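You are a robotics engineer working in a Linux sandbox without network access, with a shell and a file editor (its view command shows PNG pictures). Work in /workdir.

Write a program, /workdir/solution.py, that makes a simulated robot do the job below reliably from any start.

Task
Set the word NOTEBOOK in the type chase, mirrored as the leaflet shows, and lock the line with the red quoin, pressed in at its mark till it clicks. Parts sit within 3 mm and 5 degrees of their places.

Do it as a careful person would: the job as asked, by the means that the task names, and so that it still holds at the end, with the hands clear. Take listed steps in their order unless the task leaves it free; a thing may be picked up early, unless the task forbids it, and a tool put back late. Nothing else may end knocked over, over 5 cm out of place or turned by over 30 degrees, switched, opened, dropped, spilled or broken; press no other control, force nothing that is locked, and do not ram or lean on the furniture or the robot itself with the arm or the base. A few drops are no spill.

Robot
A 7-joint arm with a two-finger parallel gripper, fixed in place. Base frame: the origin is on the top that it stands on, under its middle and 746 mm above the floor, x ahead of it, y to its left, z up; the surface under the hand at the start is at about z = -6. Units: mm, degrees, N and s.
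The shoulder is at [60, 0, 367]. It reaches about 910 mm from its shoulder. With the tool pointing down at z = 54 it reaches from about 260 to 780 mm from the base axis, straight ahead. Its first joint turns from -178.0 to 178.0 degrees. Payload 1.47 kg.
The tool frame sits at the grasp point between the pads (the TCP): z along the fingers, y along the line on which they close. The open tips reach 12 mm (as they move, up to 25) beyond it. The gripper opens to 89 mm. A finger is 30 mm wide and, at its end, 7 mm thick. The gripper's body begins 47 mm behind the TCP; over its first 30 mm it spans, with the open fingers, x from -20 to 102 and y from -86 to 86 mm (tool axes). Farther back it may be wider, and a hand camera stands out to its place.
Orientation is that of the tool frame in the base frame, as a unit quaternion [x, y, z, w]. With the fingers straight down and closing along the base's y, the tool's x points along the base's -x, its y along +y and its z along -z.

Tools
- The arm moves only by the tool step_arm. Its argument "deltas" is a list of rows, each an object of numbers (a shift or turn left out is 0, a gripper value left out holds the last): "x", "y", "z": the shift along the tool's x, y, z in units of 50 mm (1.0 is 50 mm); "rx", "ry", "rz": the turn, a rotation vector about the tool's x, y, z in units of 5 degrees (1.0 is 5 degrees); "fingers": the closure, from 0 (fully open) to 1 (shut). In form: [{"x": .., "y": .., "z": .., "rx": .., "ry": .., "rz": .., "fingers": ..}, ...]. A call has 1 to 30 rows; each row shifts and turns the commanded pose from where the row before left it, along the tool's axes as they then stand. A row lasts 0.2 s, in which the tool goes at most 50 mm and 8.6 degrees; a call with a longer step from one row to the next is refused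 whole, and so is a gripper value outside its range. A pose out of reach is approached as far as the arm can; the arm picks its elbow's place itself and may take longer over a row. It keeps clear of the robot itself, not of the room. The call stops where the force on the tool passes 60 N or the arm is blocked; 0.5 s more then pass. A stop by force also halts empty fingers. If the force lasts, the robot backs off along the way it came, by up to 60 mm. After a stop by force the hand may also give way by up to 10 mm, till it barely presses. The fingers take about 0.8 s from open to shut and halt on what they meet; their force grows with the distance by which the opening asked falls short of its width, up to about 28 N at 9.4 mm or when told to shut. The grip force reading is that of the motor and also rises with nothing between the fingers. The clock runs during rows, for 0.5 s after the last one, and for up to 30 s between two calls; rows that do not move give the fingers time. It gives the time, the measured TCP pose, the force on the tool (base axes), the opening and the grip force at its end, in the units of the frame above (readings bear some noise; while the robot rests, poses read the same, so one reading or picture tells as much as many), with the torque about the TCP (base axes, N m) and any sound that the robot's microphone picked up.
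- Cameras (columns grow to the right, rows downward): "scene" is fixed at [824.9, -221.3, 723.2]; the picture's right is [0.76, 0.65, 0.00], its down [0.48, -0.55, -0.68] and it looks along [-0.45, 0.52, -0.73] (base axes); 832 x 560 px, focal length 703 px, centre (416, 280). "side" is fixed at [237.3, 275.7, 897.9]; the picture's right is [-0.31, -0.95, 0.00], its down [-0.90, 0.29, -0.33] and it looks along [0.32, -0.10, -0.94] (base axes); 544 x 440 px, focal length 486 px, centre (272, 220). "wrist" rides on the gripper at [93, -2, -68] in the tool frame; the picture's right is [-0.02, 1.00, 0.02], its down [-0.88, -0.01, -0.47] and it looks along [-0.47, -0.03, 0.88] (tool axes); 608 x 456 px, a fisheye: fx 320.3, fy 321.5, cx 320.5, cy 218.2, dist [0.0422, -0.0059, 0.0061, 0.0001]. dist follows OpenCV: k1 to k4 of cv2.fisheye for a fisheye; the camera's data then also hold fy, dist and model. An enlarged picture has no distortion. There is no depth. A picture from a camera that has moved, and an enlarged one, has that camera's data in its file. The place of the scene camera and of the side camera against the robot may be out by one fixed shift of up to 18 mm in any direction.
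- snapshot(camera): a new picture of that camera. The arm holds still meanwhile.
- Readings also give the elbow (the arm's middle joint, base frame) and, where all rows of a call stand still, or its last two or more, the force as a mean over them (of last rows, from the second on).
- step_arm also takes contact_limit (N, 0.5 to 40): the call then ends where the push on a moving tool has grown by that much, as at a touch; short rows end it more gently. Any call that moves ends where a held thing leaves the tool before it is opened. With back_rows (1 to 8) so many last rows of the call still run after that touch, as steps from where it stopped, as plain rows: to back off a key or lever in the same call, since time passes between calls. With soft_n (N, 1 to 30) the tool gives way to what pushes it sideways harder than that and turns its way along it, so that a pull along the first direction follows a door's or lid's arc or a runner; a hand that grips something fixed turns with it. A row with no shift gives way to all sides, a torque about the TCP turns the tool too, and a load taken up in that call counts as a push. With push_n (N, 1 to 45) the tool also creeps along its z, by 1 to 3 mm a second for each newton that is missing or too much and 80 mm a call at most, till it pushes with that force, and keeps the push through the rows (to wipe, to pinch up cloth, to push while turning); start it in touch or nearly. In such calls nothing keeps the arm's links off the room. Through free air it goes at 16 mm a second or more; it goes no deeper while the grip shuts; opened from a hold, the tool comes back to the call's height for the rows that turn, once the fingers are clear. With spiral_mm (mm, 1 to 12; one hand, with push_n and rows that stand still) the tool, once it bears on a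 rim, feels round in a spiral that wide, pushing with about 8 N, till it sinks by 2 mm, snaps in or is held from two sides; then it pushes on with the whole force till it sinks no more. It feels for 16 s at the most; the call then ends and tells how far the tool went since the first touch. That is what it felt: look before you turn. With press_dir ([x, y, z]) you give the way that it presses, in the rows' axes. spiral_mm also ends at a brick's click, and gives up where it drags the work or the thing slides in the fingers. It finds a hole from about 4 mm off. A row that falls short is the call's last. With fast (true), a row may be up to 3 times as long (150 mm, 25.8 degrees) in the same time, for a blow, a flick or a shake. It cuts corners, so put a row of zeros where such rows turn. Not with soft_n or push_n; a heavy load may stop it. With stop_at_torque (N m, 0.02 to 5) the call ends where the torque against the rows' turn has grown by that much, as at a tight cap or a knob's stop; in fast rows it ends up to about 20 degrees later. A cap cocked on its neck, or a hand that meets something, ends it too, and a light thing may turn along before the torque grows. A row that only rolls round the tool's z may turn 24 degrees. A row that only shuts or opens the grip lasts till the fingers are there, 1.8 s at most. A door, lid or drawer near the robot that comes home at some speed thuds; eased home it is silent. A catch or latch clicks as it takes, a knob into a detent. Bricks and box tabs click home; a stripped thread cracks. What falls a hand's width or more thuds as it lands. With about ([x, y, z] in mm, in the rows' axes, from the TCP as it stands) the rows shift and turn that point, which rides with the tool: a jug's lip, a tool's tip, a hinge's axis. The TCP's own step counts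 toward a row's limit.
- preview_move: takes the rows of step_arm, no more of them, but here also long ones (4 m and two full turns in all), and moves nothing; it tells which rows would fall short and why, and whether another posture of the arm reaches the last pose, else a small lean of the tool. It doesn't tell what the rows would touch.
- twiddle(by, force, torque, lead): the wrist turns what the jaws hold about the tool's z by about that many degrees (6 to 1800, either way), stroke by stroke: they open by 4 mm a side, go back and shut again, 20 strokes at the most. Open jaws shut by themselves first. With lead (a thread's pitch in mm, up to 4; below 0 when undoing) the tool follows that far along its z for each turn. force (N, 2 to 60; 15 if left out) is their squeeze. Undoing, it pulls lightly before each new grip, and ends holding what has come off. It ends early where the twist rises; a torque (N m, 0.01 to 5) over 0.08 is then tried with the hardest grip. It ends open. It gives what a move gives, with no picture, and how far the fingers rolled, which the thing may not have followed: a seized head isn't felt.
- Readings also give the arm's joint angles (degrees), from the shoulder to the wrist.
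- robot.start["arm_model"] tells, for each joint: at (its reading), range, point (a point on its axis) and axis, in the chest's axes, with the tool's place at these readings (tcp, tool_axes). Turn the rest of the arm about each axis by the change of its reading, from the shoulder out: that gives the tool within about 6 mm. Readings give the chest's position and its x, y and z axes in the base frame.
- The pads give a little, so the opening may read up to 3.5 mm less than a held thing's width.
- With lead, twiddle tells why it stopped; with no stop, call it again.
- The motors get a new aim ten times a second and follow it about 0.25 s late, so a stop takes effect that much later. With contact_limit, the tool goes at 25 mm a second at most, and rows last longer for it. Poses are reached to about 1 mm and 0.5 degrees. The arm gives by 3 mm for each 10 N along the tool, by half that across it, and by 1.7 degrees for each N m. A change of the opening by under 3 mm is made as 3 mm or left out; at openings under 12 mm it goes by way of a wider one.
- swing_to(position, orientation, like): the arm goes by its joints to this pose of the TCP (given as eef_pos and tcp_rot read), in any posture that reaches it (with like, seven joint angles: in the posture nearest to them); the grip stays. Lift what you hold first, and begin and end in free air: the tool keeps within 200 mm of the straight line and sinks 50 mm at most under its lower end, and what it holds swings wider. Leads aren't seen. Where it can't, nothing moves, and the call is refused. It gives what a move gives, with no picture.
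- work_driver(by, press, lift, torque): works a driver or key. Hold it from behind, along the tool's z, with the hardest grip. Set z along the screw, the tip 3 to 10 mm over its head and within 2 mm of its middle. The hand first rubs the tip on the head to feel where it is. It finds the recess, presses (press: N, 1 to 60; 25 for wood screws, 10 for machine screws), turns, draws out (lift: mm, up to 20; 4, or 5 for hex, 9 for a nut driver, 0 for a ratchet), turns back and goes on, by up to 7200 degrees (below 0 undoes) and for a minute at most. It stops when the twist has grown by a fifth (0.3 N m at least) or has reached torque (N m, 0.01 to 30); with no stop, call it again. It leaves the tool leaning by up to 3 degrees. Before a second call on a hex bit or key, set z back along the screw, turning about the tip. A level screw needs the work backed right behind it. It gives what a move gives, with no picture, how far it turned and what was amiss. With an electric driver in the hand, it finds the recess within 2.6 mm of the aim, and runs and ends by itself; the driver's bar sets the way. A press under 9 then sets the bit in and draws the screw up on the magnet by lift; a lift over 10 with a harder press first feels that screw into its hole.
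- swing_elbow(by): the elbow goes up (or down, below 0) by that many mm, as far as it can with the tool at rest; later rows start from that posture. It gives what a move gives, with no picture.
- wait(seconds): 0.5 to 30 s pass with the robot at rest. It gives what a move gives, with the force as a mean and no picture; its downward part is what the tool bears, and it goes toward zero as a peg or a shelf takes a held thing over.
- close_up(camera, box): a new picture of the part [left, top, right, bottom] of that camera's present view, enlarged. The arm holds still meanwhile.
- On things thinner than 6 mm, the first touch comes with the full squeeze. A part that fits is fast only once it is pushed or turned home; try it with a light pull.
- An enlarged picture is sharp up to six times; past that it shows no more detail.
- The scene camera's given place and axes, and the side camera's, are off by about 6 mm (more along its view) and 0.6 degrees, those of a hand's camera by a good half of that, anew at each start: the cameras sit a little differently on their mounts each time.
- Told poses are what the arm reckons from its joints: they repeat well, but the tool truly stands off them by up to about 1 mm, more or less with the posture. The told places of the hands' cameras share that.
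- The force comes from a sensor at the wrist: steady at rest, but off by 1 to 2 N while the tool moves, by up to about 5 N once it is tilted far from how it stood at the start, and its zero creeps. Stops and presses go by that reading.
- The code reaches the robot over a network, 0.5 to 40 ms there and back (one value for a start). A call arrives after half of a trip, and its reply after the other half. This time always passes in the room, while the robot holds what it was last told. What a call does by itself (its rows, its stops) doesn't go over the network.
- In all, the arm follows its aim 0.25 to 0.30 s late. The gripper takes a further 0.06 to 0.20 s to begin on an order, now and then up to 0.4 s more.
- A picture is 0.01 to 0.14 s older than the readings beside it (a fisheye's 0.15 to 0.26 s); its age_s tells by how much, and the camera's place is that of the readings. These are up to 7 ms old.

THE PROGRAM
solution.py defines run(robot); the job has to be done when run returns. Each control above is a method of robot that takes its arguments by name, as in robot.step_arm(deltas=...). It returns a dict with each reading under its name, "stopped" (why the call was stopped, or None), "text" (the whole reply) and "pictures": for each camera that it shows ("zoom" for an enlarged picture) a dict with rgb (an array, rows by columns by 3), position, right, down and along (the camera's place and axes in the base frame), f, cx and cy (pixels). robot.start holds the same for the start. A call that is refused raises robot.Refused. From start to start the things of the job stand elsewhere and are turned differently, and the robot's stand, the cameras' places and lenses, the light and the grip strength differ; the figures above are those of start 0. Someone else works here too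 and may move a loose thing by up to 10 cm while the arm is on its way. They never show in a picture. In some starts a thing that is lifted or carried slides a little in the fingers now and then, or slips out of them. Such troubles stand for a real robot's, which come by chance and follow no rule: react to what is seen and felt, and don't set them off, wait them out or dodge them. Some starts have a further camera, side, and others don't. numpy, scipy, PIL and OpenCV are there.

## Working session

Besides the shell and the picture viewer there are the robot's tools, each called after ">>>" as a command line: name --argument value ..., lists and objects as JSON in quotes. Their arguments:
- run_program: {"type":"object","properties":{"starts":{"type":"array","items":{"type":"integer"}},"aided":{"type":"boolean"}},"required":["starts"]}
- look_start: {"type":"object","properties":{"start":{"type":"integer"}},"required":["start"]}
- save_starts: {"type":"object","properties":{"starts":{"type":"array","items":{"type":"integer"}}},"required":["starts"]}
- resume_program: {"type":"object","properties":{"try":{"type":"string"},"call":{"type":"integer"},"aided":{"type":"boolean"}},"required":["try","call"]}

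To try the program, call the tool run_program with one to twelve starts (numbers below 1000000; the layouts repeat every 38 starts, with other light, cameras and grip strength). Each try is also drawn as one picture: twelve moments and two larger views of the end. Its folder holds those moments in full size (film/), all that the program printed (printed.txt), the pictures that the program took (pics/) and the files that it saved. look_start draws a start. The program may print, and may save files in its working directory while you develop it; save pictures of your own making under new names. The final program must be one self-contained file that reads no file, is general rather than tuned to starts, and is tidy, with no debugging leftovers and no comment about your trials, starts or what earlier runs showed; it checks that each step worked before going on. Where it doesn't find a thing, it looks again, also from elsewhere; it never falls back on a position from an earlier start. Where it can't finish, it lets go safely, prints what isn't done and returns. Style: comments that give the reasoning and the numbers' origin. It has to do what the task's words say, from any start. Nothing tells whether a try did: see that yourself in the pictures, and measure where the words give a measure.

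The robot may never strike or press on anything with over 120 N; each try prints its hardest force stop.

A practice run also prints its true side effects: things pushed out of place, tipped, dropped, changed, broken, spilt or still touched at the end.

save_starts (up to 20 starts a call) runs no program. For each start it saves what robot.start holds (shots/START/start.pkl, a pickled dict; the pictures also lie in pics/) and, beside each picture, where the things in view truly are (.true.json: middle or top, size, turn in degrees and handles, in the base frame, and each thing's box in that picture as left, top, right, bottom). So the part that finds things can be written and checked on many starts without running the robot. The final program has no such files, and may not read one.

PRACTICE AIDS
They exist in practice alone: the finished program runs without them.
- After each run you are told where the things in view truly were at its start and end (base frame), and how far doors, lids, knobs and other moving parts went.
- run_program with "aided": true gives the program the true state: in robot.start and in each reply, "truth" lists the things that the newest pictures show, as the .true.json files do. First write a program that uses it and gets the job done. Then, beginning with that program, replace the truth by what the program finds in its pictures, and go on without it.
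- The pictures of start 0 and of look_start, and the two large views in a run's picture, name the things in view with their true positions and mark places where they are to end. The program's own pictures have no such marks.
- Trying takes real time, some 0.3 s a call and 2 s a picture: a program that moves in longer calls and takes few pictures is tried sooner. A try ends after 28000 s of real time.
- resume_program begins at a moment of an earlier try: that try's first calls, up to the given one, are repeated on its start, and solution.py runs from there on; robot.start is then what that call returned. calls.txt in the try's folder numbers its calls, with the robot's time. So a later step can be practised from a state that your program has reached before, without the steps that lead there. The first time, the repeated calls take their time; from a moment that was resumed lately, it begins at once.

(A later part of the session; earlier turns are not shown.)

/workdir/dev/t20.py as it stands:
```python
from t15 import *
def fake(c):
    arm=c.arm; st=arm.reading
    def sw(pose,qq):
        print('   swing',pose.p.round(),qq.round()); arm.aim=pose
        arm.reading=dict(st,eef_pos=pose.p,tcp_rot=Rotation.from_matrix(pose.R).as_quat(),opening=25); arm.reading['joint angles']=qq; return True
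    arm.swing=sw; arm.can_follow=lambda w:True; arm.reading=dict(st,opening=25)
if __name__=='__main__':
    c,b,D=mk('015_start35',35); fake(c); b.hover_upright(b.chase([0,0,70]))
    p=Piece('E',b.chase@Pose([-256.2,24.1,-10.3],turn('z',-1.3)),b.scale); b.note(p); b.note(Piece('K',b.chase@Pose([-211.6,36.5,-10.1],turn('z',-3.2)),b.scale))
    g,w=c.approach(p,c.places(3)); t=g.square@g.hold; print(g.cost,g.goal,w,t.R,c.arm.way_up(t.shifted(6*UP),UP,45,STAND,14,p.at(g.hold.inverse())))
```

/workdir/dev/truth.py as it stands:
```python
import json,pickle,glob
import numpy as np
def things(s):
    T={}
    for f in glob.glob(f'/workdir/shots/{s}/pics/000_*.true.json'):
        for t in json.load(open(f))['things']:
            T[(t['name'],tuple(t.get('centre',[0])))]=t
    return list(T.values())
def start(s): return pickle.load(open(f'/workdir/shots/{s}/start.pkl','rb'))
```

```bash
cd /workdir && cat src/60_bench.py src/70_grasp.py
```

```text
# ------------------------------------------------------------------ the bench

class Bench:
    """What is known of the work place, and the looking that finds it out."""

    def __init__(self, arm):
        self.arm = arm
        self.chase, self.scale, self.foot = None, 1.0, None
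        self.trays, self.pieces, self.strangers = [], [], []
        self.homes = {}         # where each letter that the word doesn't need stood at first

    @property
    def ground(self):
        """The chase's frame, lowered onto the table."""
        return self.chase.shifted(-self.scale * TABLE_DEPTH * UP)

    @property
    def rails(self):
        return Box.spanning(self.chase, self.scale * FRAME[0] * BOTH, self.scale * FRAME[1] * BOTH, (-40, 0))

    def layer(self, height):
        return Box.spanning(self.ground if self.chase else Pose(), 2000 * BOTH, 2000 * BOTH, (-100, height))

    def leaflet(self, thickness):
        """The leaflet, up to 350 mm long, leans back by 36 degrees. Unseen, it counts as near and bench-wide."""
        edge, half = self.foot or (self.ground @ Pose([0, 120, 0]), 450)
        return Box.spanning(edge @ Pose(R=turn('x', -36)), (half + 6) * BOTH, (-8, thickness), (0, 350))

    def obstacles(self, but=None):
        s = self.scale
        plate = Box.spanning(self.chase, s * PLATE[0] * BOTH, s * PLATE[1] * BOTH, (-40, 1 - s * PLATE_DEPTH))
        wall = Box.spanning(self.ground, 2000 * BOTH, (370, 600), (0, 1500))
        # The pockets keep 12 mm from the edges of their tray.
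        rims = [Box(tray.pose, tray.half + [-12, -12, RIM_HEIGHT]) for tray in self.trays]
        return [*STAND, self.layer(0), plate, self.rails, self.leaflet(200), wall, *self.trays, *rims,
                *self.strangers, *(piece.bulk for piece in self.pieces if piece is not but)]

    def airspace(self):
        """Obstacles for swings, which stay above any piece, wherever someone may have put it."""
        return self.obstacles() + [self.layer(35)] if self.chase else STAND + [self.layer(60)]

    def look(self, target, radius, eyes, heading=None):
        """A picture of the target from the first of the places eyes that is in reach and has it in sight."""
        tall = STAND + [self.leaflet(200)] if self.foot else STAND
        eyes = [eye for eye in eyes if not any(box.hides(eye, target[None], 8)[0] for box in tall)]
        if self.arm.point_camera(target, eyes, self.airspace(), heading):
            return self.arm.close_up(target, radius)
        return None

    def screened(self, view, place):
        """The view, knowing what may hide a piece at that place."""
        view = copy.copy(view)
        view.screens = view.screens + [self.rails, *self.trays] + [p for p in self.pieces if 12 < norm(p.pose.p - place) < 70]
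        return view

    # -------------------------------------------------------------- the chase

    def find_chase(self):
        spots = sorted((spot_chase(View(picture), (330, 0), 520) for picture in self.arm.robot.start['pictures'].values()),
                       key=lambda spot: -spot[0])
        sweep = [turn('z', bearing) @ [450, 0, 0] for bearing in (0, 35, -35, -65)]
        for place in [pose.p for _, pose in spots] + sweep:
            # From 450 mm up the hand passes over everything on the bench.
            under = unit(place * [1, 1, 0]) * np.clip(norm(place[:2]), 380, 480)
            view = self.look(under, 300, [under + 450 * UP])
            score, rough = spot_chase(view, under, 160) if view else (0, None)
            for pose in (rough, rough @ Pose(R=turn('z', 180))) if score > 0.45 else ():
                if fit_chase([view], pose)[3] > 0.62:
                    self.chase = snap_chase(view, pose)[0]
                    if self.measure_chase([view]):
                        return
                    self.chase = None
        raise Trouble('the chase was not found')

    def measure_chase(self, views):
        """Views with the hand turned every way, the fingertips and a touch tell the camera's error from the chase's pose."""
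        arm, rough = self.arm, self.chase
        outward = unit(rough.p * [1, 1, 0])
        arm.set_opening(20)         # at this opening a fingertip lands on each rail
        for place, heading in (((-110, 0, 200), 0), ((120, 0, 180), 0), ((0, -130, 170), -100), ((0, 30, 220), 80)):
            eyes = [rough(np.multiply(place, share) + rise * UP) for share, rise in ((1, 0), (1, 50), (0.5, 140))]
            views.append(self.look(rough.p, 108, eyes, turn('z', heading) @ outward))
        views = [view for view in views if view]
        self.chase, self.scale, arm.mount, support = fit_chase(views, rough)
        if len(views) < 4 or support < 0.6:
            return False
        self.hover_upright(self.chase([0, -110, 70]))       # the bare table sets the dark fingers off
        fingers = (arm.close_up(arm.tool(15 * UP), 35), arm.tool, arm.opening)
        rails = self.hover_upright(self.chase((TIP + 40) * UP)).shifted(-40 * UP)
        early = arm.slide(rails.shifted(7 * UP), 5, contact_limit=6)
        touched = not early and arm.slide(rails.shifted(-8 * UP), 1, contact_limit=4)
        arm.settle()
        felt = self.chase.shifted((arm.tool.p - rails.p) * UP)
        arm.slide(rails.shifted(40 * UP))
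        if touched:
            self.chase, self.scale, arm.mount, _ = fit_chase(views, felt, fingers)
        return bool(touched)

    def hover_upright(self, place):
        """Brings the TCP there, with the fingers down and closing across the chase."""
        R = self.chase.R @ turn('z', [0, 180]) @ turn('x', 180)
        for i in np.argsort(self.arm.postures(np.tile(place, (2, 1)), R, self.airspace())[1]):
            if self.arm.travel(Pose(place, R[i]), self.airspace()):
                return Pose(place, R[i])
        raise Trouble('the hand cannot get over the chase')

    # -------------------------------------------------------------- the pieces

    def survey(self, attempt=0):
        """Looks over the bench and inspects whatever is new. Each attempt looks from other places."""
        ground, views = self.ground, []
        aside = turn('z', 110 * attempt) @ [min(45 * attempt, 110), 0, 0]
        for x, y in ((400, 220), (260, 70), (260, -110), (30, -110), (-190, -90), (-190, 110), (30, 90)):
            target = np.array([x, y, 10]) + aside
            eyes = [ground(target * share + height * UP) for share in (1, 0.75, 0.5, 0.2) for height in (400, 470)]
            if self.arm.point_camera(ground(target), eyes, self.airspace()):
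                views.append(self.arm.close_up(ground(target), 300))
        # The stand's deck overhangs the table: what lies near it shows only from aside.
        for bearing in (-25, 35):
            target = turn('z', bearing) @ [210, 0, 0]
            views.append(self.look(target, 200, [target * reach + 330 * UP for reach in (1.8, 1.5)]))
        views = [view for view in views if view]
        if not views:
            raise Trouble('the bench cannot be seen')
        if len(self.trays) < 2 or not self.foot:
            self.foot = find_leaflet(views, ground)
            self.trays = [tray for tray in find_trays(views, ground) if self.leaflet(200).distance(tray.pose.p) > 0]
        # An upright letter on wood is told by its brass sides, which show only from aslant.
        for tray in self.trays:
            views.append(self.look(tray.pose.p, 150, [ground([0, y, 320]) for y in (0, -80, 80)]))
        self.account_for([Clues(view, ground, self.trays, self.rails) for view in views if view])

    def account_for(self, clues):
        """Forgets the pieces that have gone, and inspects one patch after another till all are explained."""
        def explain(box, margin):
            for each in clues:
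                each.explain(box, margin)

        self.pieces = [piece for piece in self.pieces       # those in the channel are checked by close-ups instead
                       if self.rails.distance(piece.pose.p) < 3 or max(each.area_of(piece) for each in clues) > 70]
        tall = [box for each in clues for box in each.bulky]
        tall += [box for each in clues for box in each.cut_off if not any(other.any_in(box) for other in clues)]
        self.strangers = [box for box in tall if self.leaflet(200).distance(box.pose.p) > 0]
        for box in self.strangers:
            explain(box, 0)
        explain(Box.spanning(self.chase, *np.reshape(MARK[:4], (2, 2)) * self.scale, (0, 1)), 4)
        if self.foot:
            explain(self.leaflet(6), 0)
        for piece in self.pieces:
            explain(piece.bulk, 4)
        for _ in range(40):
            area, spot, red = max((each.strongest() for each in clues), key=lambda patch: patch[0])
            if area < LEAST_PATCH:
                break
            piece = self.inspect(spot, red) if norm(spot[:2]) < 950 else None       # the arm reaches no farther
            if piece:
                self.note(piece)
                explain(piece.bulk, 4)
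                explain(Box(Pose(spot), [5, 5, 5]), 0)
            else:
                self.strangers.append(Box(Pose(spot), [16, 16, 13]))
                explain(self.strangers[-1], 0)
        self.strangers = [box for box in self.strangers if all(box.distance(p.pose.p) > 8 for p in self.pieces)]

    def note(self, piece):
        """Enters a piece, in place of any older entry for it."""
        only_one = piece.kind is not None and WORD.count(piece.kind) < 2
        self.pieces = [other for other in self.pieces if norm(other.pose.p - piece.pose.p) > 11
                       and not (only_one and other.kind == piece.kind)] + [piece]
        if piece.kind in WIDTH and piece.kind not in WORD and piece.upright:
            self.homes.setdefault(piece.kind, piece.pose)

    def forget(self, piece):
        self.pieces = [other for other in self.pieces if other is not piece]

    def look_from(self, spot, bearing, slopes=(38, 25, 12)):
        eyes = [spot + turn('z', bearing + aside) @ turn('y', slope) @ UP * (250 - 1.2 * slope)
                for slope in slopes for aside in (0, 25, -25)]
        view = self.look(spot, 45, eyes)
        return [self.screened(view, spot)] if view else []

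    def inspect(self, spot, red):
        """Looks at a spot from more and more sides, till the piece there is known; None if there is none."""
        views, block = [], None
        for bearing in (-70, 70, 180, 0, 120, -120):
            new = self.look_from(spot, bearing_of(spot) + bearing)
            views += new
            if not new or len(views) < 2:
                continue
            if not red:
                guesses = standing_letters(views, spot, self.ground.p[2], self.scale)
                sure, piece = best_reading([guess for guess in guesses if self.rails.distance(guess.face.p) > 0], views, self.scale)
                if sure > (SURE if len(views) > 2 else PLAIN) and norm(piece.pose.p - spot) < 21:
                    return self.settled(piece, views)
            block = find_cuboid(views, spot, self.scale, red)
            if block and red:
                sure, piece = best_fit(quoin_ends(block, self.scale), views)
                if sure > SURE:
                    return self.settled(piece, views)
            elif block and len(views) > 2:
                return self.read(block, views)
            if len(views) > 3:
                break
        return self.read(block, views) if block and not red else None

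    def read(self, block, views):
        """Seeks the glyph on a block's sides. Unread, it is taken to be on the side that could not be seen."""
        def shown(side):
            return max(map(side.facing, views))

        sides = sorted(block_sides(block, self.scale), key=lambda side: -side.pose.R[2, 2])
        for side in (None, *sides[:3]):
            if side and shown(side) < 0.6:
                views = views + self.look_from(block.pose.p, bearing_of(side.pose.R[:, 2]), (48, 38, 30))
            elif side:
                continue
            sure, piece = best_reading(block_letters(block, views, self.scale), views, self.scale)
            if sure > SURE:
                return self.settled(piece, views)
        sure, piece = best_fit([next((side for side in sides if shown(side) < 0.45), sides[3])], views)
        return self.settled(piece, views) if sure > LIKELY else None

    @staticmethod
    def settled(piece, views):
        """A piece that nearly rests on a face does so exactly."""
        if piece.pose.angle_to(piece.levelled().pose) > 4:
            return piece
        return fit_piece(piece.levelled(), views, spread=(3, 3, 3, 0.01, 0.01, 8))[0]

    def find_near(self, piece):
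        """Inspects the place of a piece afresh, and gives what is there."""
        self.forget(piece)
        seen = self.inspect(piece.pose.p, piece.kind == QUOIN)
        if seen is None:
            raise Trouble(f'{piece.name} is not where it should be')
        self.note(seen)
        return seen

    def recheck(self, piece, view):
        """Measures a known piece anew; if it is not there, or was misread, forgets it and gives None."""
        view = self.screened(view, piece.pose.p)
        sure, seen = find_again(piece, view)
        self.forget(piece)
        if sure < (SURE if piece.kind else LIKELY):
            return None
        if sure < PLAIN and seen.kind in WIDTH and seen.upright:
            if best_reading([seen], [view], self.scale, spread=RESTING)[1].kind != seen.kind:
                return None
        self.note(seen)
        return seen


# ------------------------------------------------------------------ grasps

HOVER = 50.0            # from this far above a piece the camera sees it, and swings clear all pieces
RELEASE = 5.0           # the least change of the opening that surely frees a piece
ROOMY = 11.0            # the same where there is room to spare
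LEANS = ticks(62.5, 2.5)        # of the hand about its closing line; beyond these its body meets the table


def risk(gap):
    """Cost of passing something at that gap; the hand arrives within about 0.6 mm of its aim."""
    return np.where(gap > 0.6, 1.5 * np.exp(-np.maximum(gap, 0) / 0.8), np.inf)


def strain(R):
    """Cost of leaning the hand, which brings its body and camera near the table."""
    return 1.5 * (1 + R[:, 2, 2]) ** 2


class Holds:
    """A stack of ways to hold a piece: tool poses in its frame, the width gripped and the area under a pad."""

    def __init__(self, piece, p, R):
        self.piece, self.p, self.R = piece, p, R
        across = abs(R[:, :, 1]).argmax(1)
        self.width = 2 * piece.bulk.half[across]
        self.area = np.zeros(len(p))
        grid = np.array(list(itertools.product(np.linspace(-1, 1, 41)[1::2], repeat=2)), np.float32)
        for axis in set(across):
            face = np.insert(grid, axis, 0, axis=1) * piece.half.astype(np.float32)
            these = across == axis
            x, z = (R[these, :, k].astype(np.float32) @ face.T - (p * R[:, :, k]).sum(1)[these, None] for k in (0, 2))
            # The rubber ends a millimetre or two short of the finger's outline.
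            cover = np.clip(np.minimum(14 - abs(x), TIP - 1.5 - z) + 0.5, 0, 1)
            self.area[these] = cover.mean(1) * 4 * piece.half.prod() / piece.half[axis]

    @classmethod
    def all_for(cls, piece):
        """Across any two faces, at any lean that keeps the hand above it, deep or shallow, centred or not."""
        sides = [*turn('z', [0, 90, 180, 270]), *turn('x', [90, 270])]
        R = np.concatenate([side @ turn('y', np.arange(0, 360, 5)) for side in sides])
        R = R[(piece.pose.R @ R)[:, 2, 2] < -0.25]
        depths = np.arange(-9, piece.half[2] - 4, 0.75)
        places = np.array([(x, 0, TIP + z) for x in ticks(13, 1) for z in depths])
        middle = abs(R[:, None, :, 1]) * piece.pose.local(piece.bulk.pose.p)
        holds = cls(piece, (middle - places @ R.transpose(0, 2, 1)).reshape(-1, 3), np.repeat(R, len(places), 0))
        return holds[holds.area > 50]

    def __getitem__(self, which):
        part = copy.copy(self)
        part.p, part.R, part.width, part.area = self.p[which], self.R[which], self.width[which], self.area[which]
        return part

    def tools(self, pose):
        return pose(self.p), pose.R @ self.R

    def gaps(self, arm, pose, obstacles, spare):
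        """The hand's gap to the obstacles with the piece at pose, while the fingers open by spare."""
        p, R = self.tools(pose)
        obstacles = [box for box in obstacles if box.distance(pose.p) < 260]
        gap = np.zeros(len(p))
        for width in set(self.width):
            these = self.width == width
            gap[these] = arm.hand_gap(p[these], R[these], obstacles, (width - 2, width + spare))
        return gap

    def rests(self, arm):
        """Cost and TCP height for putting the piece down, for each hold and each of the LEANS.

        The wide pads cannot turn a narrow letter by a full quarter without meeting the table. So
        it may be let go on its edge, well short of its tipping point, and settle onto its foot.
        """
        R, probe = turn('y', 180 + LEANS), Box(Pose(-1050 * UP), [1000] * 3)
        hand = 50 - arm.hand_gap(np.zeros((len(R), 3)), R, [probe], (15, 33))
        up = R[:, 2] @ self.R.transpose(0, 2, 1)
        load = abs(up) @ self.piece.half + (up * self.p[:, None]).sum(-1)
        bearing = abs(up) / self.piece.footing          # it will rest on the face where this is greatest
        tipping = np.divide(*np.moveaxis(np.sort(bearing)[..., 1:], -1, 0))
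        turns_left = np.where(bearing.argmax(-1) == 2, 1 - np.sign(up[..., 2]), 1)
        fall = np.maximum(hand + 1 - load, 0)
        return 3 * turns_left + 2 * tipping ** 2 + 4 * tipping ** 6 + 0.7 * fall + strain(R), load + fall


@dataclasses.dataclass
class Grasp:
    square: Pose            # the piece's pose if it were square to the pads, as it mostly is
    hold: Pose              # the tool in that frame
    opening: float
    goal: Pose              # its place in the chase, or None if it has to be put down on the way
    cost: float


def onward_costs(bench, holds, goals, obstacles):
    """For each hold, the cost of bringing the piece to each of the goals, and (last row) by way of the table."""
    arm, weak = bench.arm, 60 / np.minimum(holds.area, 220) + 1.5 * (50 / holds.area) ** 4
    costs = []
    for goal in goals:
        # In the channel the fingers have room only over the rails.
        able = (abs(holds.R[:, 1, 1]) > 0.9) & (holds.R[:, 2, 2] < -0.5)
        costs.append(np.full(len(weak), np.inf))
        costs[-1][able] = (weak + 1 + holds.R[:, 2, 2])[able] + risk(holds[able].gaps(arm, goal, obstacles, RELEASE) + 0.3)
    # Putting it down adds a move, and the last move still has to follow.
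    return np.array(costs + [weak + holds.rests(arm)[0].min(1) + 1.6])


def skews(piece):
    """Square to the piece first. Held askew, by two edges, it can at least be brought into the open."""
    level = [axis for axis in piece.pose.R.T if abs(axis[2]) < 0.5]
    return [angle * UP for angle in (0, 12, -12, 24, -24)] + [
        angle * UP + tilt * axis for angle in (0, 18, -18) for axis in level for tilt in (22, -22)]


def plan_grasps(bench, piece, goals, skew):
    """Workable grasps, best first, with the hand turned from square to the piece by skew (a rotation vector)."""
    arm, obstacles = bench.arm, bench.obstacles(but=piece)
    pose = Pose(piece.pose.p, spin(skew) @ piece.pose.R)
    holds = Holds.all_for(piece.at(pose))
    diagonal = 2 * piece.half.max() * np.sin(np.radians(norm(skew)))
    tight = risk(holds.gaps(arm, pose, obstacles, diagonal + RELEASE) - 0.3) + 0.2
    holds, tight = holds[np.isfinite(tight)], tight[np.isfinite(tight)]
    if not len(tight):
        return []
    roomy = risk(holds.gaps(arm, pose, obstacles, diagonal + ROOMY) - 0.3)
    opening = holds.width + diagonal + np.where(roomy < tight, ROOMY, RELEASE)
    off_centre = abs((holds.p * holds.R[:, :, 0]).sum(1)) / 300
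    costs = np.minimum(tight, roomy) + off_centre + strain(pose.R @ holds.R) + onward_costs(bench, holds, goals, obstacles)
    lean = np.unique(holds.R.round(3).reshape(-1, 9), axis=0, return_inverse=True)[1].ravel()
    grasps = []
    for goal, cost in zip([*goals, None], costs):
        order = np.argsort(cost)[:np.isfinite(cost).sum()]
        best = order[np.unique(lean[order], return_index=True)[1]]      # the best hold at each lean
        if len(best):
            total = cost[best] + 0.1 * arm.postures(*holds[best].tools(pose), obstacles)[1]
            total += 0.1 * arm.postures(*holds[best].tools(goal), obstacles)[1] if goal else 0.1
            grasps += [Grasp(pose, Pose(holds.p[i], holds.R[i]), opening[i], goal, each)
                       for i, each in zip(best, total) if np.isfinite(each)]
    return sorted(grasps, key=lambda grasp: grasp.cost)


def plan_rests(bench, held):
    """Tool poses that put a piece held so (in the tool's frame) on the table before the chase, best first."""
    arm, obstacles = bench.arm, bench.obstacles()
    spots = bench.ground(np.array([(x, y, 0) for x in range(-160, 301, 20) for y in (-140, -170, -200, -230)]))
    room = np.minimum(np.min([box.distance(spots + 15 * UP) for box in STAND + bench.strangers + bench.pieces], 0), 110)
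    # The farther the fingers are to point outward, the farther from the base the spot has to be.
    spots = spots[[np.argmin(abs(norm(spots[:, :2]) - radius) / 2 + abs(bench.chase.local(spots)[:, 1] + 170) / 5 - room)
                   for radius in (450, 530, 610)]]
    hold = held.pose.inverse()
    (cost,), (height,) = Holds(held, hold.p[None], hold.R[None]).rests(arm)
    bands = np.digitize(LEANS, (-44, -24, 24, 44))
    leans = [np.where(bands == band, cost, np.inf).argmin() for band in set(bands)]
    lean, yaw, spot = np.transpose(list(itertools.product(leans, range(0, 360, 30), range(len(spots)))))
    p, R = spots[spot] + np.outer(height[lean], UP), turn('z', yaw) @ turn('y', 180 + LEANS[lean])
    total = cost[lean] + 0.1 * spot + 0.3 * arm.postures(p, R, obstacles)[1]
    total[arm.hand_gap(p, R, obstacles, (arm.opening, arm.opening + 12)) < 0.5] = np.inf
    return [Pose(p[i], R[i]) for i in np.argsort(total)[:np.isfinite(total).sum()]]
```

```bash
cd /workdir && cat src/80_job.py; cat dev/debug.py; cat dev/lib.py; cat dev/t40.py
```

```text
# ------------------------------------------------------------------ the job

PARTS = [*WORD, QUOIN]      # in the leaflet's order: from the far end of the chase toward the red mark


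def sits(piece, place):
    """Within the 3 mm and 5 degrees allowed, less the error of measuring; the quoin may stand proud till pressed."""
    slack = [2.5, 2, 9 if piece.kind == QUOIN else 2]
    return (abs(place.local(piece.pose.p)) < slack).all() and place.angle_to(piece.pose) < 4.5


def span(load):
    """The width of a piece, given in the tool's frame, between the pads."""
    return 2 * abs(load.pose.R[1]) @ load.bulk.half


class Compositor:
    """Sets one part after another, and looks again whenever a step has not worked out."""

    def __init__(self, robot):
        self.arm = Arm(robot)
        self.bench = Bench(self.arm)
        self.locked = False

    # -------------------------------------------------------------- the line

    def places(self, index):
        """The poses in which that part is rightly set."""
        if PARTS[index] == QUOIN:
            x, height = -sum(map(WIDTH.get, WORD)) / 2, QUOIN_SIZE[2]       # the middle of the gap that is left
        else:
            x, height = CHANNEL[0] - sum(map(WIDTH.get, WORD[:index])) - WIDTH[WORD[index]] / 2, BODY
        place = self.bench.chase @ Pose(self.bench.scale * np.array([x, 0, height / 2 - CHANNEL_DEPTH]))
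        return [place @ Pose(R=turn('z', yaw)) for yaw in ((0, 180) if PARTS[index] in SYMMETRIC else (0,))]

    def line(self):
        """The pieces that are set, up to the first that is not."""
        line = []
        for index, kind in enumerate(PARTS):
            line += [piece for piece in self.bench.pieces
                     if piece.kind == kind and any(sits(piece, place) for place in self.places(index))][:1]
            if len(line) == index:
                break
        return line

    def proofread(self):
        """Measures the whole line anew from above."""
        bench = self.bench
        if self.line():
            view = bench.look(bench.chase.p, 95, [bench.chase([x, y, 215]) for x in (0, -50, 50) for y in (-50, -100)])
            if view is None:
                raise Trouble('the line cannot be seen')
            for piece in self.line():
                if bench.recheck(piece, view) is None:
                    bench.find_near(piece)

    def upset_spares(self):
        """Spare letters that were tipped, or twisted where they stand, as by a piece that fell on them."""
        homes = self.bench.homes
        return [piece for piece in self.bench.pieces if piece.kind in homes and (
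            not piece.upright or norm(piece.pose.p - homes[piece.kind].p) < 20 < piece.pose.angle_to(homes[piece.kind]))]

    def check_spares(self):
        bench = self.bench
        for piece in [piece for piece in bench.pieces if piece.kind in bench.homes]:
            for view in bench.look_from(piece.pose.p, bearing_of(piece.pose.p), (25, 12, 38)):
                if bench.recheck(piece, view) is None:
                    bench.find_near(piece)

    # -------------------------------------------------------------- picking and placing

    def approach(self, piece, goals):
        """Brings the hand over the piece for the best grasp that can be carried out; gives it and the way up."""
        arm, bench = self.arm, self.bench
        for skew in skews(piece):
            for grasp in plan_grasps(bench, piece, [] if skew.any() else goals, skew)[:24]:
                tool = grasp.square @ grasp.hold
                along_pads = unit(UP - tool.R[:, 1] * tool.R[2, 1])
                way = arm.way_up(tool, along_pads, HOVER, bench.obstacles(but=piece), grasp.opening)
                if way is not None and arm.travel(tool.shifted(way), bench.airspace()) and arm.can_follow([tool]):
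                    return grasp, way
        raise OutOfReach(f'no way to grip {piece.name}')

    def pick(self, piece, goals):
        """Takes the piece up; gives that one of the goals which this hold can reach, or None."""
        arm, bench = self.arm, self.bench
        grasp, way = self.approach(piece, goals)
        arm.set_opening(grasp.opening)
        seen = bench.recheck(piece, arm.close_up(piece.pose.p, 38))
        if seen is None:
            raise Trouble(f'{piece.name} is not where it was')
        if norm(seen.pose.p - piece.pose.p) > 2 or seen.pose.angle_to(piece.pose) > 4:
            raise Moved()
        tool = seen.pose @ piece.pose.inverse() @ grasp.square @ grasp.hold
        bench.forget(seen)
        arm.slide(tool.shifted(0.75 * way))
        if arm.slide(tool, 5, contact_limit=6) and norm(arm.tool.p - tool.p) > 1.5:
            raise Trouble('the fingers met something on their way down')
        arm.set_opening(0)
        # Fingers that came askew may have turned it more or less square. The pads give by up to 3.5 mm.
        square = grasp.hold.inverse()
        skew = spin_of(grasp.hold.R @ tool.R.T @ seen.pose.R)
        load = min((piece.at(square @ Pose(R=spin(share * skew))) for share in np.linspace(0, 1, 7)),
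                   key=lambda load: abs(span(load) - 1 - arm.opening))
        if not -4 < arm.opening - span(load) < 2:
            arm.set_opening(grasp.opening)
            raise Trouble(f'the fingers did not shut squarely on {piece.name}')
        arm.load = load
        self.lift()
        return grasp.goal

    def lift(self):
        """Raises hand and load till they are clear above the set type."""
        arm, bench = self.arm, self.bench
        rise = 22 - arm.hand_gap(arm.aim.p[None], arm.aim.R[None], [bench.layer(40)], load=arm.load)[0]
        if rise > 7:
            free = arm.aim.shifted(6 * UP)      # out of a tray's pocket
            way = arm.way_up(free, UP, rise - 6, STAND, arm.opening, arm.load)
            if way is None or way[:2].any():
                arm.slide(free, 3)
            if way is not None and arm.slide(free.shifted(way), 12):
                raise Trouble('the hand did not get clear')

    def measure_load(self):
        """Looks at how the piece sits between the pads; True if it has slid or turned there."""
        arm, before = self.arm, self.arm.load.pose
        view = arm.close_up(arm.tool(before.p), 36)
        if arm.opening < 8:
            raise Trouble(f'{arm.load.name} slipped out of the fingers')
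        sure, seen = find_again(arm.load.at(arm.tool @ before), view, arm.tool)
        if sure < LIKELY:
            raise Trouble(f'{arm.load.name} cannot be made out in the fingers')
        pose = arm.tool.inverse() @ seen.pose
        # The flat pads allow only a slide along them and a turn about their normal.
        slide, swivel = (pose.p - before.p) * [1, 0, 1], spin_of(pose.R @ before.R.T)[1]
        arm.load = arm.load.at(Pose(before.p + slide, turn('y', swivel) @ before.R))
        return abs(swivel) > 4 or norm(slide) > 1.5

    def release(self, piece, spare):
        """Lets go of the load, which should then rest as piece does; gives it as it is seen."""
        arm, bench = self.arm, self.bench
        arm.set_opening(span(arm.load) + spare)
        arm.load = None
        bench.note(piece)
        arm.slide(arm.aim.shifted(HOVER * UP), 12)
        seen = bench.recheck(piece, arm.close_up(piece.pose.p, 38))
        return seen if seen and seen.kind else bench.find_near(seen or piece)

    def put_down(self, look=True):
        """Rests the load on free table, as nearly upright as this hold allows."""
        arm, bench = self.arm, self.bench
        for _ in range(4):
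            for tool in plan_rests(bench, arm.load)[:60:3]:
                if arm.travel(tool.shifted((HOVER + 10) * UP), bench.airspace()) and arm.can_follow([tool]):
                    break
            else:
                raise Trouble(f'no place to put {arm.load.name} down')
            if not (look and self.measure_load()):
                break
        piece = arm.load.at(tool @ arm.load.pose).levelled()
        piece.pose.p[2] = bench.ground.p[2] + abs(piece.pose.R[2]) @ piece.half
        arm.slide(tool.shifted(40 * UP))
        arm.slide(tool.shifted(3 * UP), 5, contact_limit=6)
        arm.slide(tool.shifted(-4 * UP), 1, contact_limit=3)
        self.release(piece, ROOMY)

    def insert(self, place):
        """Lowers the load into its place and pushes a letter up to the line; False if the hold won't do."""
        arm, bench, kind = self.arm, self.bench, self.arm.load.kind
        along, across, _ = bench.chase.R.T
        if not arm.travel((place @ arm.load.pose.inverse()).shifted(42 * UP), bench.airspace()):
            return False
        self.measure_load()
        tool = place @ arm.load.pose.inverse()
        # If the fingers meet the rails up to 3 mm early, it sinks the rest of the way by itself.
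        gap = arm.hand_gap(tool.p[None] + 3 * UP, tool.R[None], bench.obstacles(), (arm.opening, arm.opening + RELEASE))[0]
        if gap < -0.3 or not arm.can_follow([tool.shifted(28 * UP), tool]):
            return False
        lead = 3 if kind in WORD else 0         # a letter goes down clear of its neighbour
        arm.slide(tool.shifted(28 * UP - lead * along))
        for aside in (0, 1, -1):
            entry = tool.shifted(aside * across - lead * along)
            if not arm.slide(entry.shifted((CHANNEL_DEPTH + 4) * UP), 4, contact_limit=8):
                arm.slide(entry.shifted(-2 * UP), 1.3, contact_limit=6)
            arm.settle()
            proud = arm.tool.p[2] - tool.p[2]
            # Stopped this far under the rails' top, it is inside; it may have slid in the fingers on the way.
            if proud < CHANNEL_DEPTH - 4:
                break
            arm.slide(arm.aim.shifted(5 * UP))
        else:
            raise Trouble(f'{kind} does not go down into its place')
        for rise, limit in ((0.3, 4), (1.0, 8)):        # rubbing on the floor may end the first push early
            if lead and (tool.p - arm.tool.p) @ along > 1.2:
                arm.slide(tool.shifted(1.5 * along + aside * across + (proud + rise) * UP), 0.8, contact_limit=limit)
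        seen = self.release(arm.load.at(place.shifted(proud * UP) if kind == QUOIN else place), RELEASE)
        if not sits(seen, place):
            raise Trouble(f'{kind} does not sit in its place')
        return True

    def press_quoin(self, quoin):
        """Presses on the quoin's head with the shut fingertips, harder and harder, till it clicks."""
        arm, bench, home = self.arm, self.bench, self.places(len(WORD))[0]
        tool = bench.hover_upright(quoin.pose(quoin.half * UP) + (TIP + 25) * UP).shifted(-25 * UP)
        arm.set_opening(0)
        arm.slide(tool.shifted(5 * UP), 5, contact_limit=6)
        arm.slide(tool.shifted(-10 * UP), 1, contact_limit=4)
        for force in (10, 20, 30, 38, 45, 45):      # push fits take up to 42 N
            arm.call('step_arm', deltas=[{}] * 6, push_n=force)
            if arm.clicked:
                break
        arm.aim = arm.tool
        proud = arm.tool.p[2] - TIP - quoin.half[2] - home.p[2]
        arm.slide(tool.shifted(30 * UP))
        bench.note(quoin.at(Pose([*quoin.pose.p[:2], home.p[2] + max(proud, 0)], quoin.pose.R)))
        self.locked = arm.clicked and proud < 2
        if not self.locked:
            raise Trouble('the quoin did not click home')

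    # -------------------------------------------------------------- the sequence

    def advance(self, kind, goals):
        """Makes one move toward bringing a piece of that kind to one of the goals."""
        bench, line = self.bench, self.line()
        loose = sorted((piece for piece in bench.pieces if piece not in line),
                       key=lambda piece: norm(piece.pose.p - bench.chase.p))
        on_chase = [piece for piece in loose if bench.rails.distance(piece.pose.p - 20 * UP) < 3]
        if self.locked:         # nothing is pulled out of a locked line
            loose, on_chase = [piece for piece in loose if piece not in on_chase], []
        wanted = [piece for piece in loose if piece.kind == kind]
        choice = on_chase or wanted + [piece for piece in loose if piece.kind is None]
        if not choice:
            bench.pieces = line         # it may have been misread, so all the loose ones are to be read afresh
            raise Trouble(f'{kind} was not found')
        # Failing those, another part of the job may be in the hand's way.
        beside = [piece for piece in loose if piece.kind in PARTS and 0 < norm(piece.pose.p - choice[0].pose.p) < 60]
        for piece in choice + beside:
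            try:
                place = self.pick(piece, goals if piece in wanted else [])
            except OutOfReach:
                continue
            except Moved:
                return
            self.arm.clicked = False
            if place is None or not self.insert(place):
                self.put_down()
            elif len(self.line()) == len(WORD):
                self.proofread()        # once the quoin is in, no letter can be mended
            return
        bench.forget(choice[0])
        raise Trouble(f'no way to grip {choice[0].name}')

    def let_go(self):
        """Frees the hand after a trouble: what it still holds goes down on the table."""
        arm = self.arm
        if arm.load:
            arm.set_opening(0)
            if arm.opening < 8:
                arm.load = None
        self.lift()
        if arm.load:
            try:
                self.measure_load()
            except Trouble:
                self.put_down(look=False)
            else:
                self.put_down()

    def retire(self):
        """Leaves the hand empty and clear of the work."""
        arm = self.arm
        with contextlib.suppress(Trouble):
            self.let_go()
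        if arm.load:        # with no better place for it, it goes straight down till it touches
            arm.slide(arm.aim.shifted((self.bench.ground.p - arm.aim.p) * UP), 3, contact_limit=3)
            arm.set_opening(arm.opening + RELEASE)
            arm.load = None
            self.lift()

    def step(self):
        """Does the next thing that is needed; True once all is done and checked."""
        line, upset = self.line(), self.upset_spares()
        if not self.locked and len(line) < len(PARTS):
            self.advance(PARTS[len(line)], self.places(len(line)))
        elif not self.locked:
            self.press_quoin(line[-1])
        elif upset:
            self.advance(upset[0].kind, [self.bench.homes[upset[0].kind]])
        else:
            self.check_spares()
            self.proofread()
            if len(self.line()) < len(PARTS):
                raise Trouble('the locked line does not look right')
            return not self.upset_spares()
        return False

    def work(self):
        troubles, unsure = 0, True
        self.arm.unwind()
        self.bench.find_chase()
        for _ in range(60):     # nine parts of up to three moves each, and as many again for mishaps
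            try:
                if unsure:
                    self.let_go()
                    self.proofread()
                    self.bench.survey(troubles)
                    unsure = False
                if self.step():
                    return
            except Trouble as trouble:
                troubles, unsure = troubles + 1, True
                if troubles > 12:
                    raise
                print(f'Looking again: {trouble}.')
        raise Trouble('too many moves')


def run(robot):
    compositor = Compositor(robot)
    try:
        compositor.work()
        print('NOTEBOOK is set and the quoin has clicked home.')
    except Trouble as trouble:
        left = PARTS[len(compositor.line()):] + ['pressing the quoin home'] * (not compositor.locked)
        print(f'Gave up: {trouble}. Not done: {", ".join(left) or "putting a spare letter back"}.')
        compositor.retire()

# ---- development wrapper
import pickle,time,traceback,os
_run=run
def run(robot):
    global find_again,best_fit,plan_grasps
    np.set_printoptions(precision=1,suppress=True,linewidth=200)
    log=open('log.txt','w'); N=[0]; PICS={}; EV=[]; t0=time.time(); S={}
    def L(*a): print(*a,file=log,flush=True)
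    def loc(p):
        b=S.get('c') and S['c'].bench
        return b.chase.local(p) if b and b.chase else np.array(p)
    def pcs(p): return p and f"{p.kind} at {loc(p.pose.p)} yaw {(p.pose.yaw-S['c'].bench.chase.yaw+180)%360-180:.1f} tilt {np.degrees(np.arccos(np.clip(p.pose.R[2,2],-1,1))):.0f}"
    def tr(p):
        T=[t for t in S.get('truth') or [] if 'centre' in t]
        if not T or not p: return ''
        t=min(T,key=lambda t:norm(p.bulk.pose.p-t['centre']))
        return f"TRUE {t['name'].split()[1]} err {loc(p.bulk.pose.p)-loc(t['centre'])} tilt {t.get('tilt')}"
    def pk(p): return p and (p.kind,p.pose.p,p.pose.R,p.scale,p.half)
    class W:
        def __getattr__(s,n):
            f=getattr(robot,n)
            if n in ('start','Refused'): return f
            def g(**k):
                N[0]+=1
                try: r=f(**k)
                except robot.Refused as e: L(f'  #{N[0]}',n,'REFUSED',e,k.get('like') and (np.round(k['like']),loc(k['position']))); raise
                if n=='close_up':
                    p=dict(r['pictures']['zoom']); p['rgb']=cv2.imencode('.jpg',p['rgb'],[1,96,cv2.IMWRITE_JPEG_SAMPLING_FACTOR,cv2.IMWRITE_JPEG_SAMPLING_FACTOR_444])[1]; PICS[N[0]]=p; S['pic']=N[0]; L(f'  #{N[0]} pic'); S['truth']=p['truth']=r.get('truth')
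                elif n=='preview_move':
                    if 'fall short' in r['text']: L(f'  #{N[0]}',r['text'][:300])
                else:
                    o={a:b for a,b in k.items() if a not in('deltas','like','orientation','position','seconds')}
                    snd=[l for l in r['text'].split('\n') if any(w in l.lower() for w in ('sound','click','thud','heard','microph'))]
                    L(f"  #{N[0]} {n[:5]} t{r['time_s']:.0f} {loc(r['eef_pos'])} F{loc(r['wrist_force'])-loc([0,0,0])} o{r['opening']} g{r['grip_force']}",o or '',r['stopped'] or '',snd or '',np.round(r['joint angles']) if n=='swing_to' else '')
                return r
            return g
    def wrap(cls,name,post=None):
        f=getattr(cls,name)
        def g(s,*a,**k):
            L('>',name,*[pcs(x) if isinstance(x,Piece) else loc(x.p) if isinstance(x,Pose) else loc(x) if isinstance(x,np.ndarray) else x for x in a if not isinstance(x,(list,View))])
            try: r=f(s,*a,**k)
            except Trouble as e: L('! TROUBLE in',name,repr(e)); raise
            if post: L('<',name,post(s,r))
            return r
        setattr(cls,name,g)
    i0=Compositor.__init__
    def init(s,r): i0(s,r); S['c']=s
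    Compositor.__init__=init
    for n in ('pick','put_down','insert','press_quoin','let_go','proofread','check_spares'): wrap(Compositor,n)
    m0=Compositor.measure_load
    def ml(s):
        a=s.arm.load.pose; r=m0(s); b=s.arm.load.pose; L('= load',b.p,'shift',b.p-a.p,'turn',round(a.angle_to(b),1)); return r
    Compositor.measure_load=ml
    wrap(Bench,'inspect',lambda s,r:pcs(r)); wrap(Bench,'survey',lambda s,r:([p.kind for p in s.pieces],[(loc(b.pose.p),b.half) for b in s.strangers+s.trays],s.foot and (loc(s.foot[0].p),s.foot[1])))
    wrap(Bench,'find_chase',lambda s,r:(s.chase.p,round(s.chase.yaw,2),round(s.scale,4),s.arm.mount))
    fa,bf,pg=find_again,best_fit,plan_grasps
    def best_fit(g,v,**k):
        r=bf(g,v,**k)
        if not k: L('= fit',len(g),len(v),round(r[0],2),pcs(r[1]),tr(r[1]))
        return r
    def find_again(p,v,tool=None):
        fr,a,b=(tool.R@turn('x',90),14,36) if tool else (np.eye(3),8,21)
        r=fa(p,v,tool); L('= again',S['pic'],round(r[0],2),pcs(r[1]),'d',r[1] and loc(r[1].pose.p)-loc(p.pose.p),tr(r[1]))
        EV.append((S['pic'],pk(p),pk(r[1]),r[0],fr,a,b,[(x.pose.p,x.pose.R,x.half) for x in v.screens])); return r
    def plan_grasps(b,p,goals,sk):
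        t=time.process_time(); r=pg(b,p,goals,sk)
        for g in r[:1]:
            h=g.hold.inverse(); L('= plan',len(r),'cost',round(g.cost,2),'direct' if g.goal else 'table','piece in tool',h.p,'area',Holds(p,g.hold.p[None],g.hold.R[None]).area,'open',round(g.opening,1),'lean',round(np.degrees(np.arccos(min(1,-(g.square.R@g.hold.R)[2,2])))),'skew',round(norm(sk)),'cpu',round(time.process_time()-t,1))
        return r
    try: _run(W())
    finally:
        b=S['c'].bench
        if b.chase: pickle.dump(dict(pics=PICS,ev=EV,chase=(b.chase.p,b.chase.R),scale=b.scale,mount=b.arm.mount,pieces=[pk(p) for p in b.pieces],trays=[(x.pose.p,x.pose.R,x.half) for x in b.trays],foot=b.foot and (b.foot[0].p,b.foot[0].R,b.foot[1])),open('data.pkl','wb'))
        L('real',round(time.time()-t0),'cpu',round(time.process_time()))
import glob,pickle,json,sys,os,time
for _f in sorted(glob.glob('/workdir/src/*.py')): exec(compile(open(_f).read(),_f,'exec'))
np.set_printoptions(precision=2,suppress=True,linewidth=170)
from truth import things,start
def bgr(a,g=1): return np.ascontiguousarray(np.clip(255*(np.maximum(a,0)/255)**g,0,255).astype(np.uint8)[:,:,::-1])
def mont(ims,cols,out='/workdir/dev/a.jpg',size=None):
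    ims=[cv2.resize(i,size,interpolation=cv2.INTER_AREA) if size else i for i in ims]
    while len(ims)%cols: ims.append(ims[0]*0)
    cv2.imwrite(out,np.vstack([np.hstack(ims[i:i+cols]) for i in range(0,len(ims),cols)]),[1,88])
def txt(im,s,y=12,c=(0,0,255),sc=0.45): cv2.putText(im,str(s),(2,y),0,sc,c,1,cv2.LINE_AA); return im
def data(s):
    D=pickle.load(open(sorted(glob.glob(f'/workdir/runs/0[01][09]_start{s}/data.pkl'))[-1],'rb')); D['ch']=Pose(*D['chase']); return D
SS=[1,2,3,4,6,13,14,20,26,28,32,33]
def draw(v,pc,size=180,rad=28,c=None,col=(0,0,255)):
    c=pc.pose.p if c is None else c
    r=rad*v.px_per_mm(c); k=size/(2*r); o=v.project(c)-r
    im=cv2.warpAffine(cv2.GaussianBlur(bgr(v.rgb),(0,0),max(0.3,0.4/k)),np.array([[k,0,-o[0]*k],[0,k,-o[1]*k]]),(size,size))
    if pc is not None:
        if not isinstance(pc,Piece): pc=Piece(None,pc.pose,1,pc.half)
        P,A,N=pc.edges(); sh=(N@unit(pc.pose.local(v.pose.p))).max(1)>0; P=pc.pose(P[sh])
        if pc.kind in WIDTH and pc.facing(v)>0: P=np.vstack([P,pc.face(glyph_outline(pc.kind)[0]*pc.scale)])
        for x in (v.project(P)-o)*k:
            x=np.round(x).astype(int)
            if 0<=x.min() and x.max()<size: im[x[1],x[0]]=col
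    return im
def pviews(D,i): return [View(p,D['mount']) for t,p in D['views'] if isinstance(t,int) and t==i]
def sub(f,a,b,n=1):
    f=glob.glob(f'/workdir/src/{f}*')[0]; s=open(f).read(); assert a in s,(f,a); open(f,'w').write(s.replace(a,b,n))
class Fake:
    class Refused(Exception): pass
    def __init__(s,st): s.start=st
def truth_piece(t,sc):
    k=QUOIN if 'quoin' in t['name'] else t['name'][7].upper()
    return k,t
def rund(tag): return sorted(glob.glob(f'/workdir/runs/*{tag}'))[-1]
def load(tag):
    D=pickle.load(open(rund(tag)+'/data.pkl','rb')); D['ch']=Pose(*D['chase']); return D
def pic(D,n): return View(dict(D['pics'][n],rgb=cv2.imdecode(D['pics'][n]['rgb'],1)),D['mount'])
def unpk(p): return p and Piece(p[0],Pose(p[1],p[2]),p[3],p[4])
def evview(D,e):
    v=pic(D,e[0]); v.screens=[Box(Pose(a,b),c) for a,b,c in e[7]]; return v
from t20 import *
c,b,D=mk('022_start2028',2028); vs=[pic(D,n) for n in (72,75,78)]; spot=b.chase([-222.3,125.4,-17.8])
blk=find_cuboid(vs,spot,b.scale,False); s,p=best_fit(block_letters(blk,vs,b.scale),vs); s2,q=best_reading([p],vs,b.scale)
for x,t in ((p,s),(q,s2)): print(x.kind,round(t,2),[(round(x.facing(v),2),round(x.likeness(v),2)) for v in vs],fit_piece(x,vs)[1])
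mont([draw(v,x,220,22,p.pose.p) for x in (p,q) for v in vs],6)
c,b,D=mk('022_start2029',2029); fake(c); a=c.arm; b.pieces=[]
q=np.array([28,27,-2,122,-50,54,15.]); P,R=a.kinematics.forward(q[None])[:2]; a.swing(Pose(P[0],R[0]),q)
spot=b.chase([267.6,96.9,-12.9]); a.close_up=lambda *x:None
t0=a.travel
def tr(g,o):
    r=t0(g,o); print(b.chase.local(g.p).round(),a.postures(g.p[None],g.R[None],o)[0].round(),r)
    if not hasattr(tr,'g'): tr.g=g; raise SystemExit
a.travel=tr
try: b.look_from(spot,bearing_of(spot)-70)
except SystemExit: pass
o=b.airspace(); qq=a.postures(tr.g.p[None],tr.g.R[None],o)[0][0]
w=a.way_is_clear
def wc(chain,o):
    share=np.linspace(0,1,30)[:,None]; Q=np.vstack([x+(y-x)*share for x,y in zip(chain,chain[1:])]); p,R=a.kinematics.forward(Q)[:2]
    h=np.array([a.hand_gap(p,R,[x]) for x in o]); l=a.link_gap(Q,o); r=w(chain,o)
    print(len(chain),round(p[:,2].max()),'hand',round(h.min()),h.min(1).argmin(),h.min(0).argmin(),'link',round(l.min()),l.argmin(),r); return r
a.way_is_clear=wc; list(a.routes(tr.g,qq,o))
```

```bash
cd /workdir/dev && cat t15.py t20.py t36.py sm.py mv.py; ls ../runs | tail -50 | tr '\n' ' '; df -h /workdir | tail -1
```

```text
from lib import *
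def mk(tag,s):
    D=load(tag); c=Compositor(Fake(start(s))); b=c.bench; b.chase=D['ch']; b.scale=D['scale']; c.arm.mount=D['mount']
    b.trays=[Box(Pose(a,r),h) for a,r,h in D['trays']]; b.foot=D['foot'] and (Pose(*D['foot'][:2]),D['foot'][2]); b.pieces=[unpk(p) for p in D['pieces']]
    return c,b,D
def show(c,p,goals):
    b=c.bench; t0=time.process_time(); G=plan_grasps(b,p,goals,0)
    if not G: print(p.kind,'none'); return
    g=G[0]; h=g.hold.inverse(); lean=lambda R:round(np.degrees(np.arccos(min(1,-R[2,2]))))
    print(p.kind,p.pose.R[2].round(1),len(G),'cost',round(g.cost,2),bool(g.goal),'area',Holds(p,g.hold.p[None],g.hold.R[None]).area,'open',round(g.opening,1),'lean',lean(g.square.R@g.hold.R),round(time.process_time()-t0,1),end=' | ')
    if g.goal: print(); return
    c.arm.reading=dict(c.arm.reading,opening=20)
    t0=time.process_time(); R=plan_rests(b,p.at(h)); q=p.at(R[0]@h); print(len(R),b.ground.local(q.pose.p).round(),'lean',lean(R[0].R),'tilt',round(q.pose.angle_to(q.levelled().pose)),q.levelled().pose.R[2].round(),round(time.process_time()-t0,1))
if __name__=='__main__':
    c,b,D=mk('012_start6',6); b.pieces=[]
    for k in ('E','T','B','O',QUOIN):
        for R in (turn('x',90),turn('y',90),turn('x',180)):
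            p=Piece(k,Pose(),b.scale); p=p.at(b.ground@Pose([0,-170,abs(R[2])@p.half],turn('z',40)@R)); show(c,p,c.places(PARTS.index(k)))
from t15 import *
def fake(c):
    arm=c.arm; st=arm.reading
    def sw(pose,qq):
        print('   swing',pose.p.round(),qq.round()); arm.aim=pose
        arm.reading=dict(st,eef_pos=pose.p,tcp_rot=Rotation.from_matrix(pose.R).as_quat(),opening=25); arm.reading['joint angles']=qq; return True
    arm.swing=sw; arm.can_follow=lambda w:True; arm.reading=dict(st,opening=25)
if __name__=='__main__':
    c,b,D=mk('015_start35',35); fake(c); b.hover_upright(b.chase([0,0,70]))
    p=Piece('E',b.chase@Pose([-256.2,24.1,-10.3],turn('z',-1.3)),b.scale); b.note(p); b.note(Piece('K',b.chase@Pose([-211.6,36.5,-10.1],turn('z',-3.2)),b.scale))
    g,w=c.approach(p,c.places(3)); t=g.square@g.hold; print(g.cost,g.goal,w,t.R,c.arm.way_up(t.shifted(6*UP),UP,45,STAND,14,p.at(g.hold.inverse())))
from t15 import *
for d in sorted(glob.glob(f'/workdir/runs/{sys.argv[1]}*/data.pkl')):
    tag=d.split('/')[-2]; c,b,D=mk(tag,10); log=open(d[:-8]+'log.txt').read(); out=[]
    for k,m in enumerate(re.finditer(r'> survey \d+\n(.*?)\n[<>!]',log,re.S)):
        ns=[int(x) for x in re.findall(r'#(\d+) pic',m[1])]; vs=[pic(D,n) for n in ns]
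        T={(t['name'],tuple(t['centre'])) for n in ns for t in D['pics'][n]['truth'] or [] if 'centre' in t}
        clues=[Clues(v,b.ground,b.trays,b.rails) for v in vs]
        tall=[x for e in clues for x in e.bulky]+[x for e in clues for x in e.cut_off if not any(o.any_in(x) for o in clues)]
        tall=[x for x in tall if b.leaflet(200).distance(x.pose.p)>0]
        for x in tall:
            for e in clues: e.explain(x,0)
        rolls=[p for n,p in T if 'roll' in n]
        false=[b.chase.local(x.pose.p)[:2].round().tolist() for x in tall if all(x.distance(np.array(p))>0 for p in rolls)]
        miss=[b.chase.local(p)[:2].round().tolist() for p in rolls if all(x.distance(np.array(p))>-15 for x in tall)]
        lost=[(n[7:9],b.chase.local(p)[:2].round().tolist()) for n,p in T if ('letter' in n or 'quoin' in n) and b.rails.distance(np.array(p))>10 and max(e.area_of(Box(Pose(p),[11,11,11])) for e in clues)<70]
        if false or miss or lost: out.append((k,'false',false,'miss',miss,'lost',lost))
    if out: print(tag[-9:],*out)
from lib import *
import re
for tag in sys.argv[1:]:
  for d in sorted(glob.glob(f'/workdir/runs/{tag}*')):
    t=open(d+'/log.txt').read()
    plans=re.findall(r'> pick (\w+).*tilt (\d+)\n= plan \d+ cost ([\d.]+) (\w).*area \[([\d.]+)\] open \S+ lean (\d+) skew (\d+)',t)
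    F=max(norm(np.array(f.split(),float)) for f in re.findall(r' F\[([^\]]*)\]',t))
    ag=[float(a) for a in re.findall(r'= again \d+ (\S+)',t)]
    sh=[(round(norm(np.array(a.split(),float)),1),float(b)) for a,b in re.findall(r'shift \[([^\]]*)\] turn (\S+)',t)]
    print(d[14:],t.strip().split('\n')[-1],'Fmax %.0f'%F,'minfit',sorted(ag)[:2],'slips',[f'{a}/{b}' for a,b in sh if a>1.5 or b>2],'|',' '.join(f"{'?' if k=='None' else k[0]}{'' if ti=='0' else '_'+ti}{'>' if g=='d' else '.'}{le if int(le)>25 else ''}{'s'+sk if sk!='0' else ''}" for k,ti,c,g,a,le,sk in plans),re.findall(r"(\S+)\s+(?:stopped[^\[]*)?\['heard: ([^']*)",t),'REF',t.count('REFUSED'))
from lib import *
for tag in sys.argv[1:]:
  for d in sorted(glob.glob(f'/workdir/runs/{tag}*/data.pkl')):
    D=pickle.load(open(d,'rb')); last=[]
    for n in sorted(D['pics']):
        for t in D['pics'][n]['truth'] or []:
            if 'quoin' in t['name'] or ('letter' in t['name'] and t['name'][7] in 'notebk'): continue
            s=(t['centre'],t['yaw'],t['tilt'])
            o=[l for l in last if l[0]==t['name'] and ('roll' not in l[0] or norm(np.subtract(l[2][0],s[0]))<45)]
            if o:
                if o[0][2]!=s: print(d[14:28],o[0],n,s)
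                last.remove(o[0])
            last.append((t['name'],n,s))
016_start151 016_start35 019_start122 019_start124 019_start125 019_start126 019_start151 019_start2017 019_start2018 019_start2019 019_start2021 019_start2023 019_start2030 019_start2031 020_start2000 020_start2001 020_start2003 020_start2005 020_start2006 020_start2009 020_start2010 020_start2012 020_start2020 020_start2032 020_start2033 020_start2037 021_start2001 021_start2002 021_start2004 021_start2007 021_start2008 021_start2010 021_start2014 021_start2015 021_start2016 021_start2027 021_start2032 021_start2034 022_start2003 022_start2011 022_start2013 022_start2022 022_start2024 022_start2025 022_start2026 022_start2027 022_start2028 022_start2029 022_start2035 022_start2036 /dev/vda        252G  8.7G   73G  11% /
```

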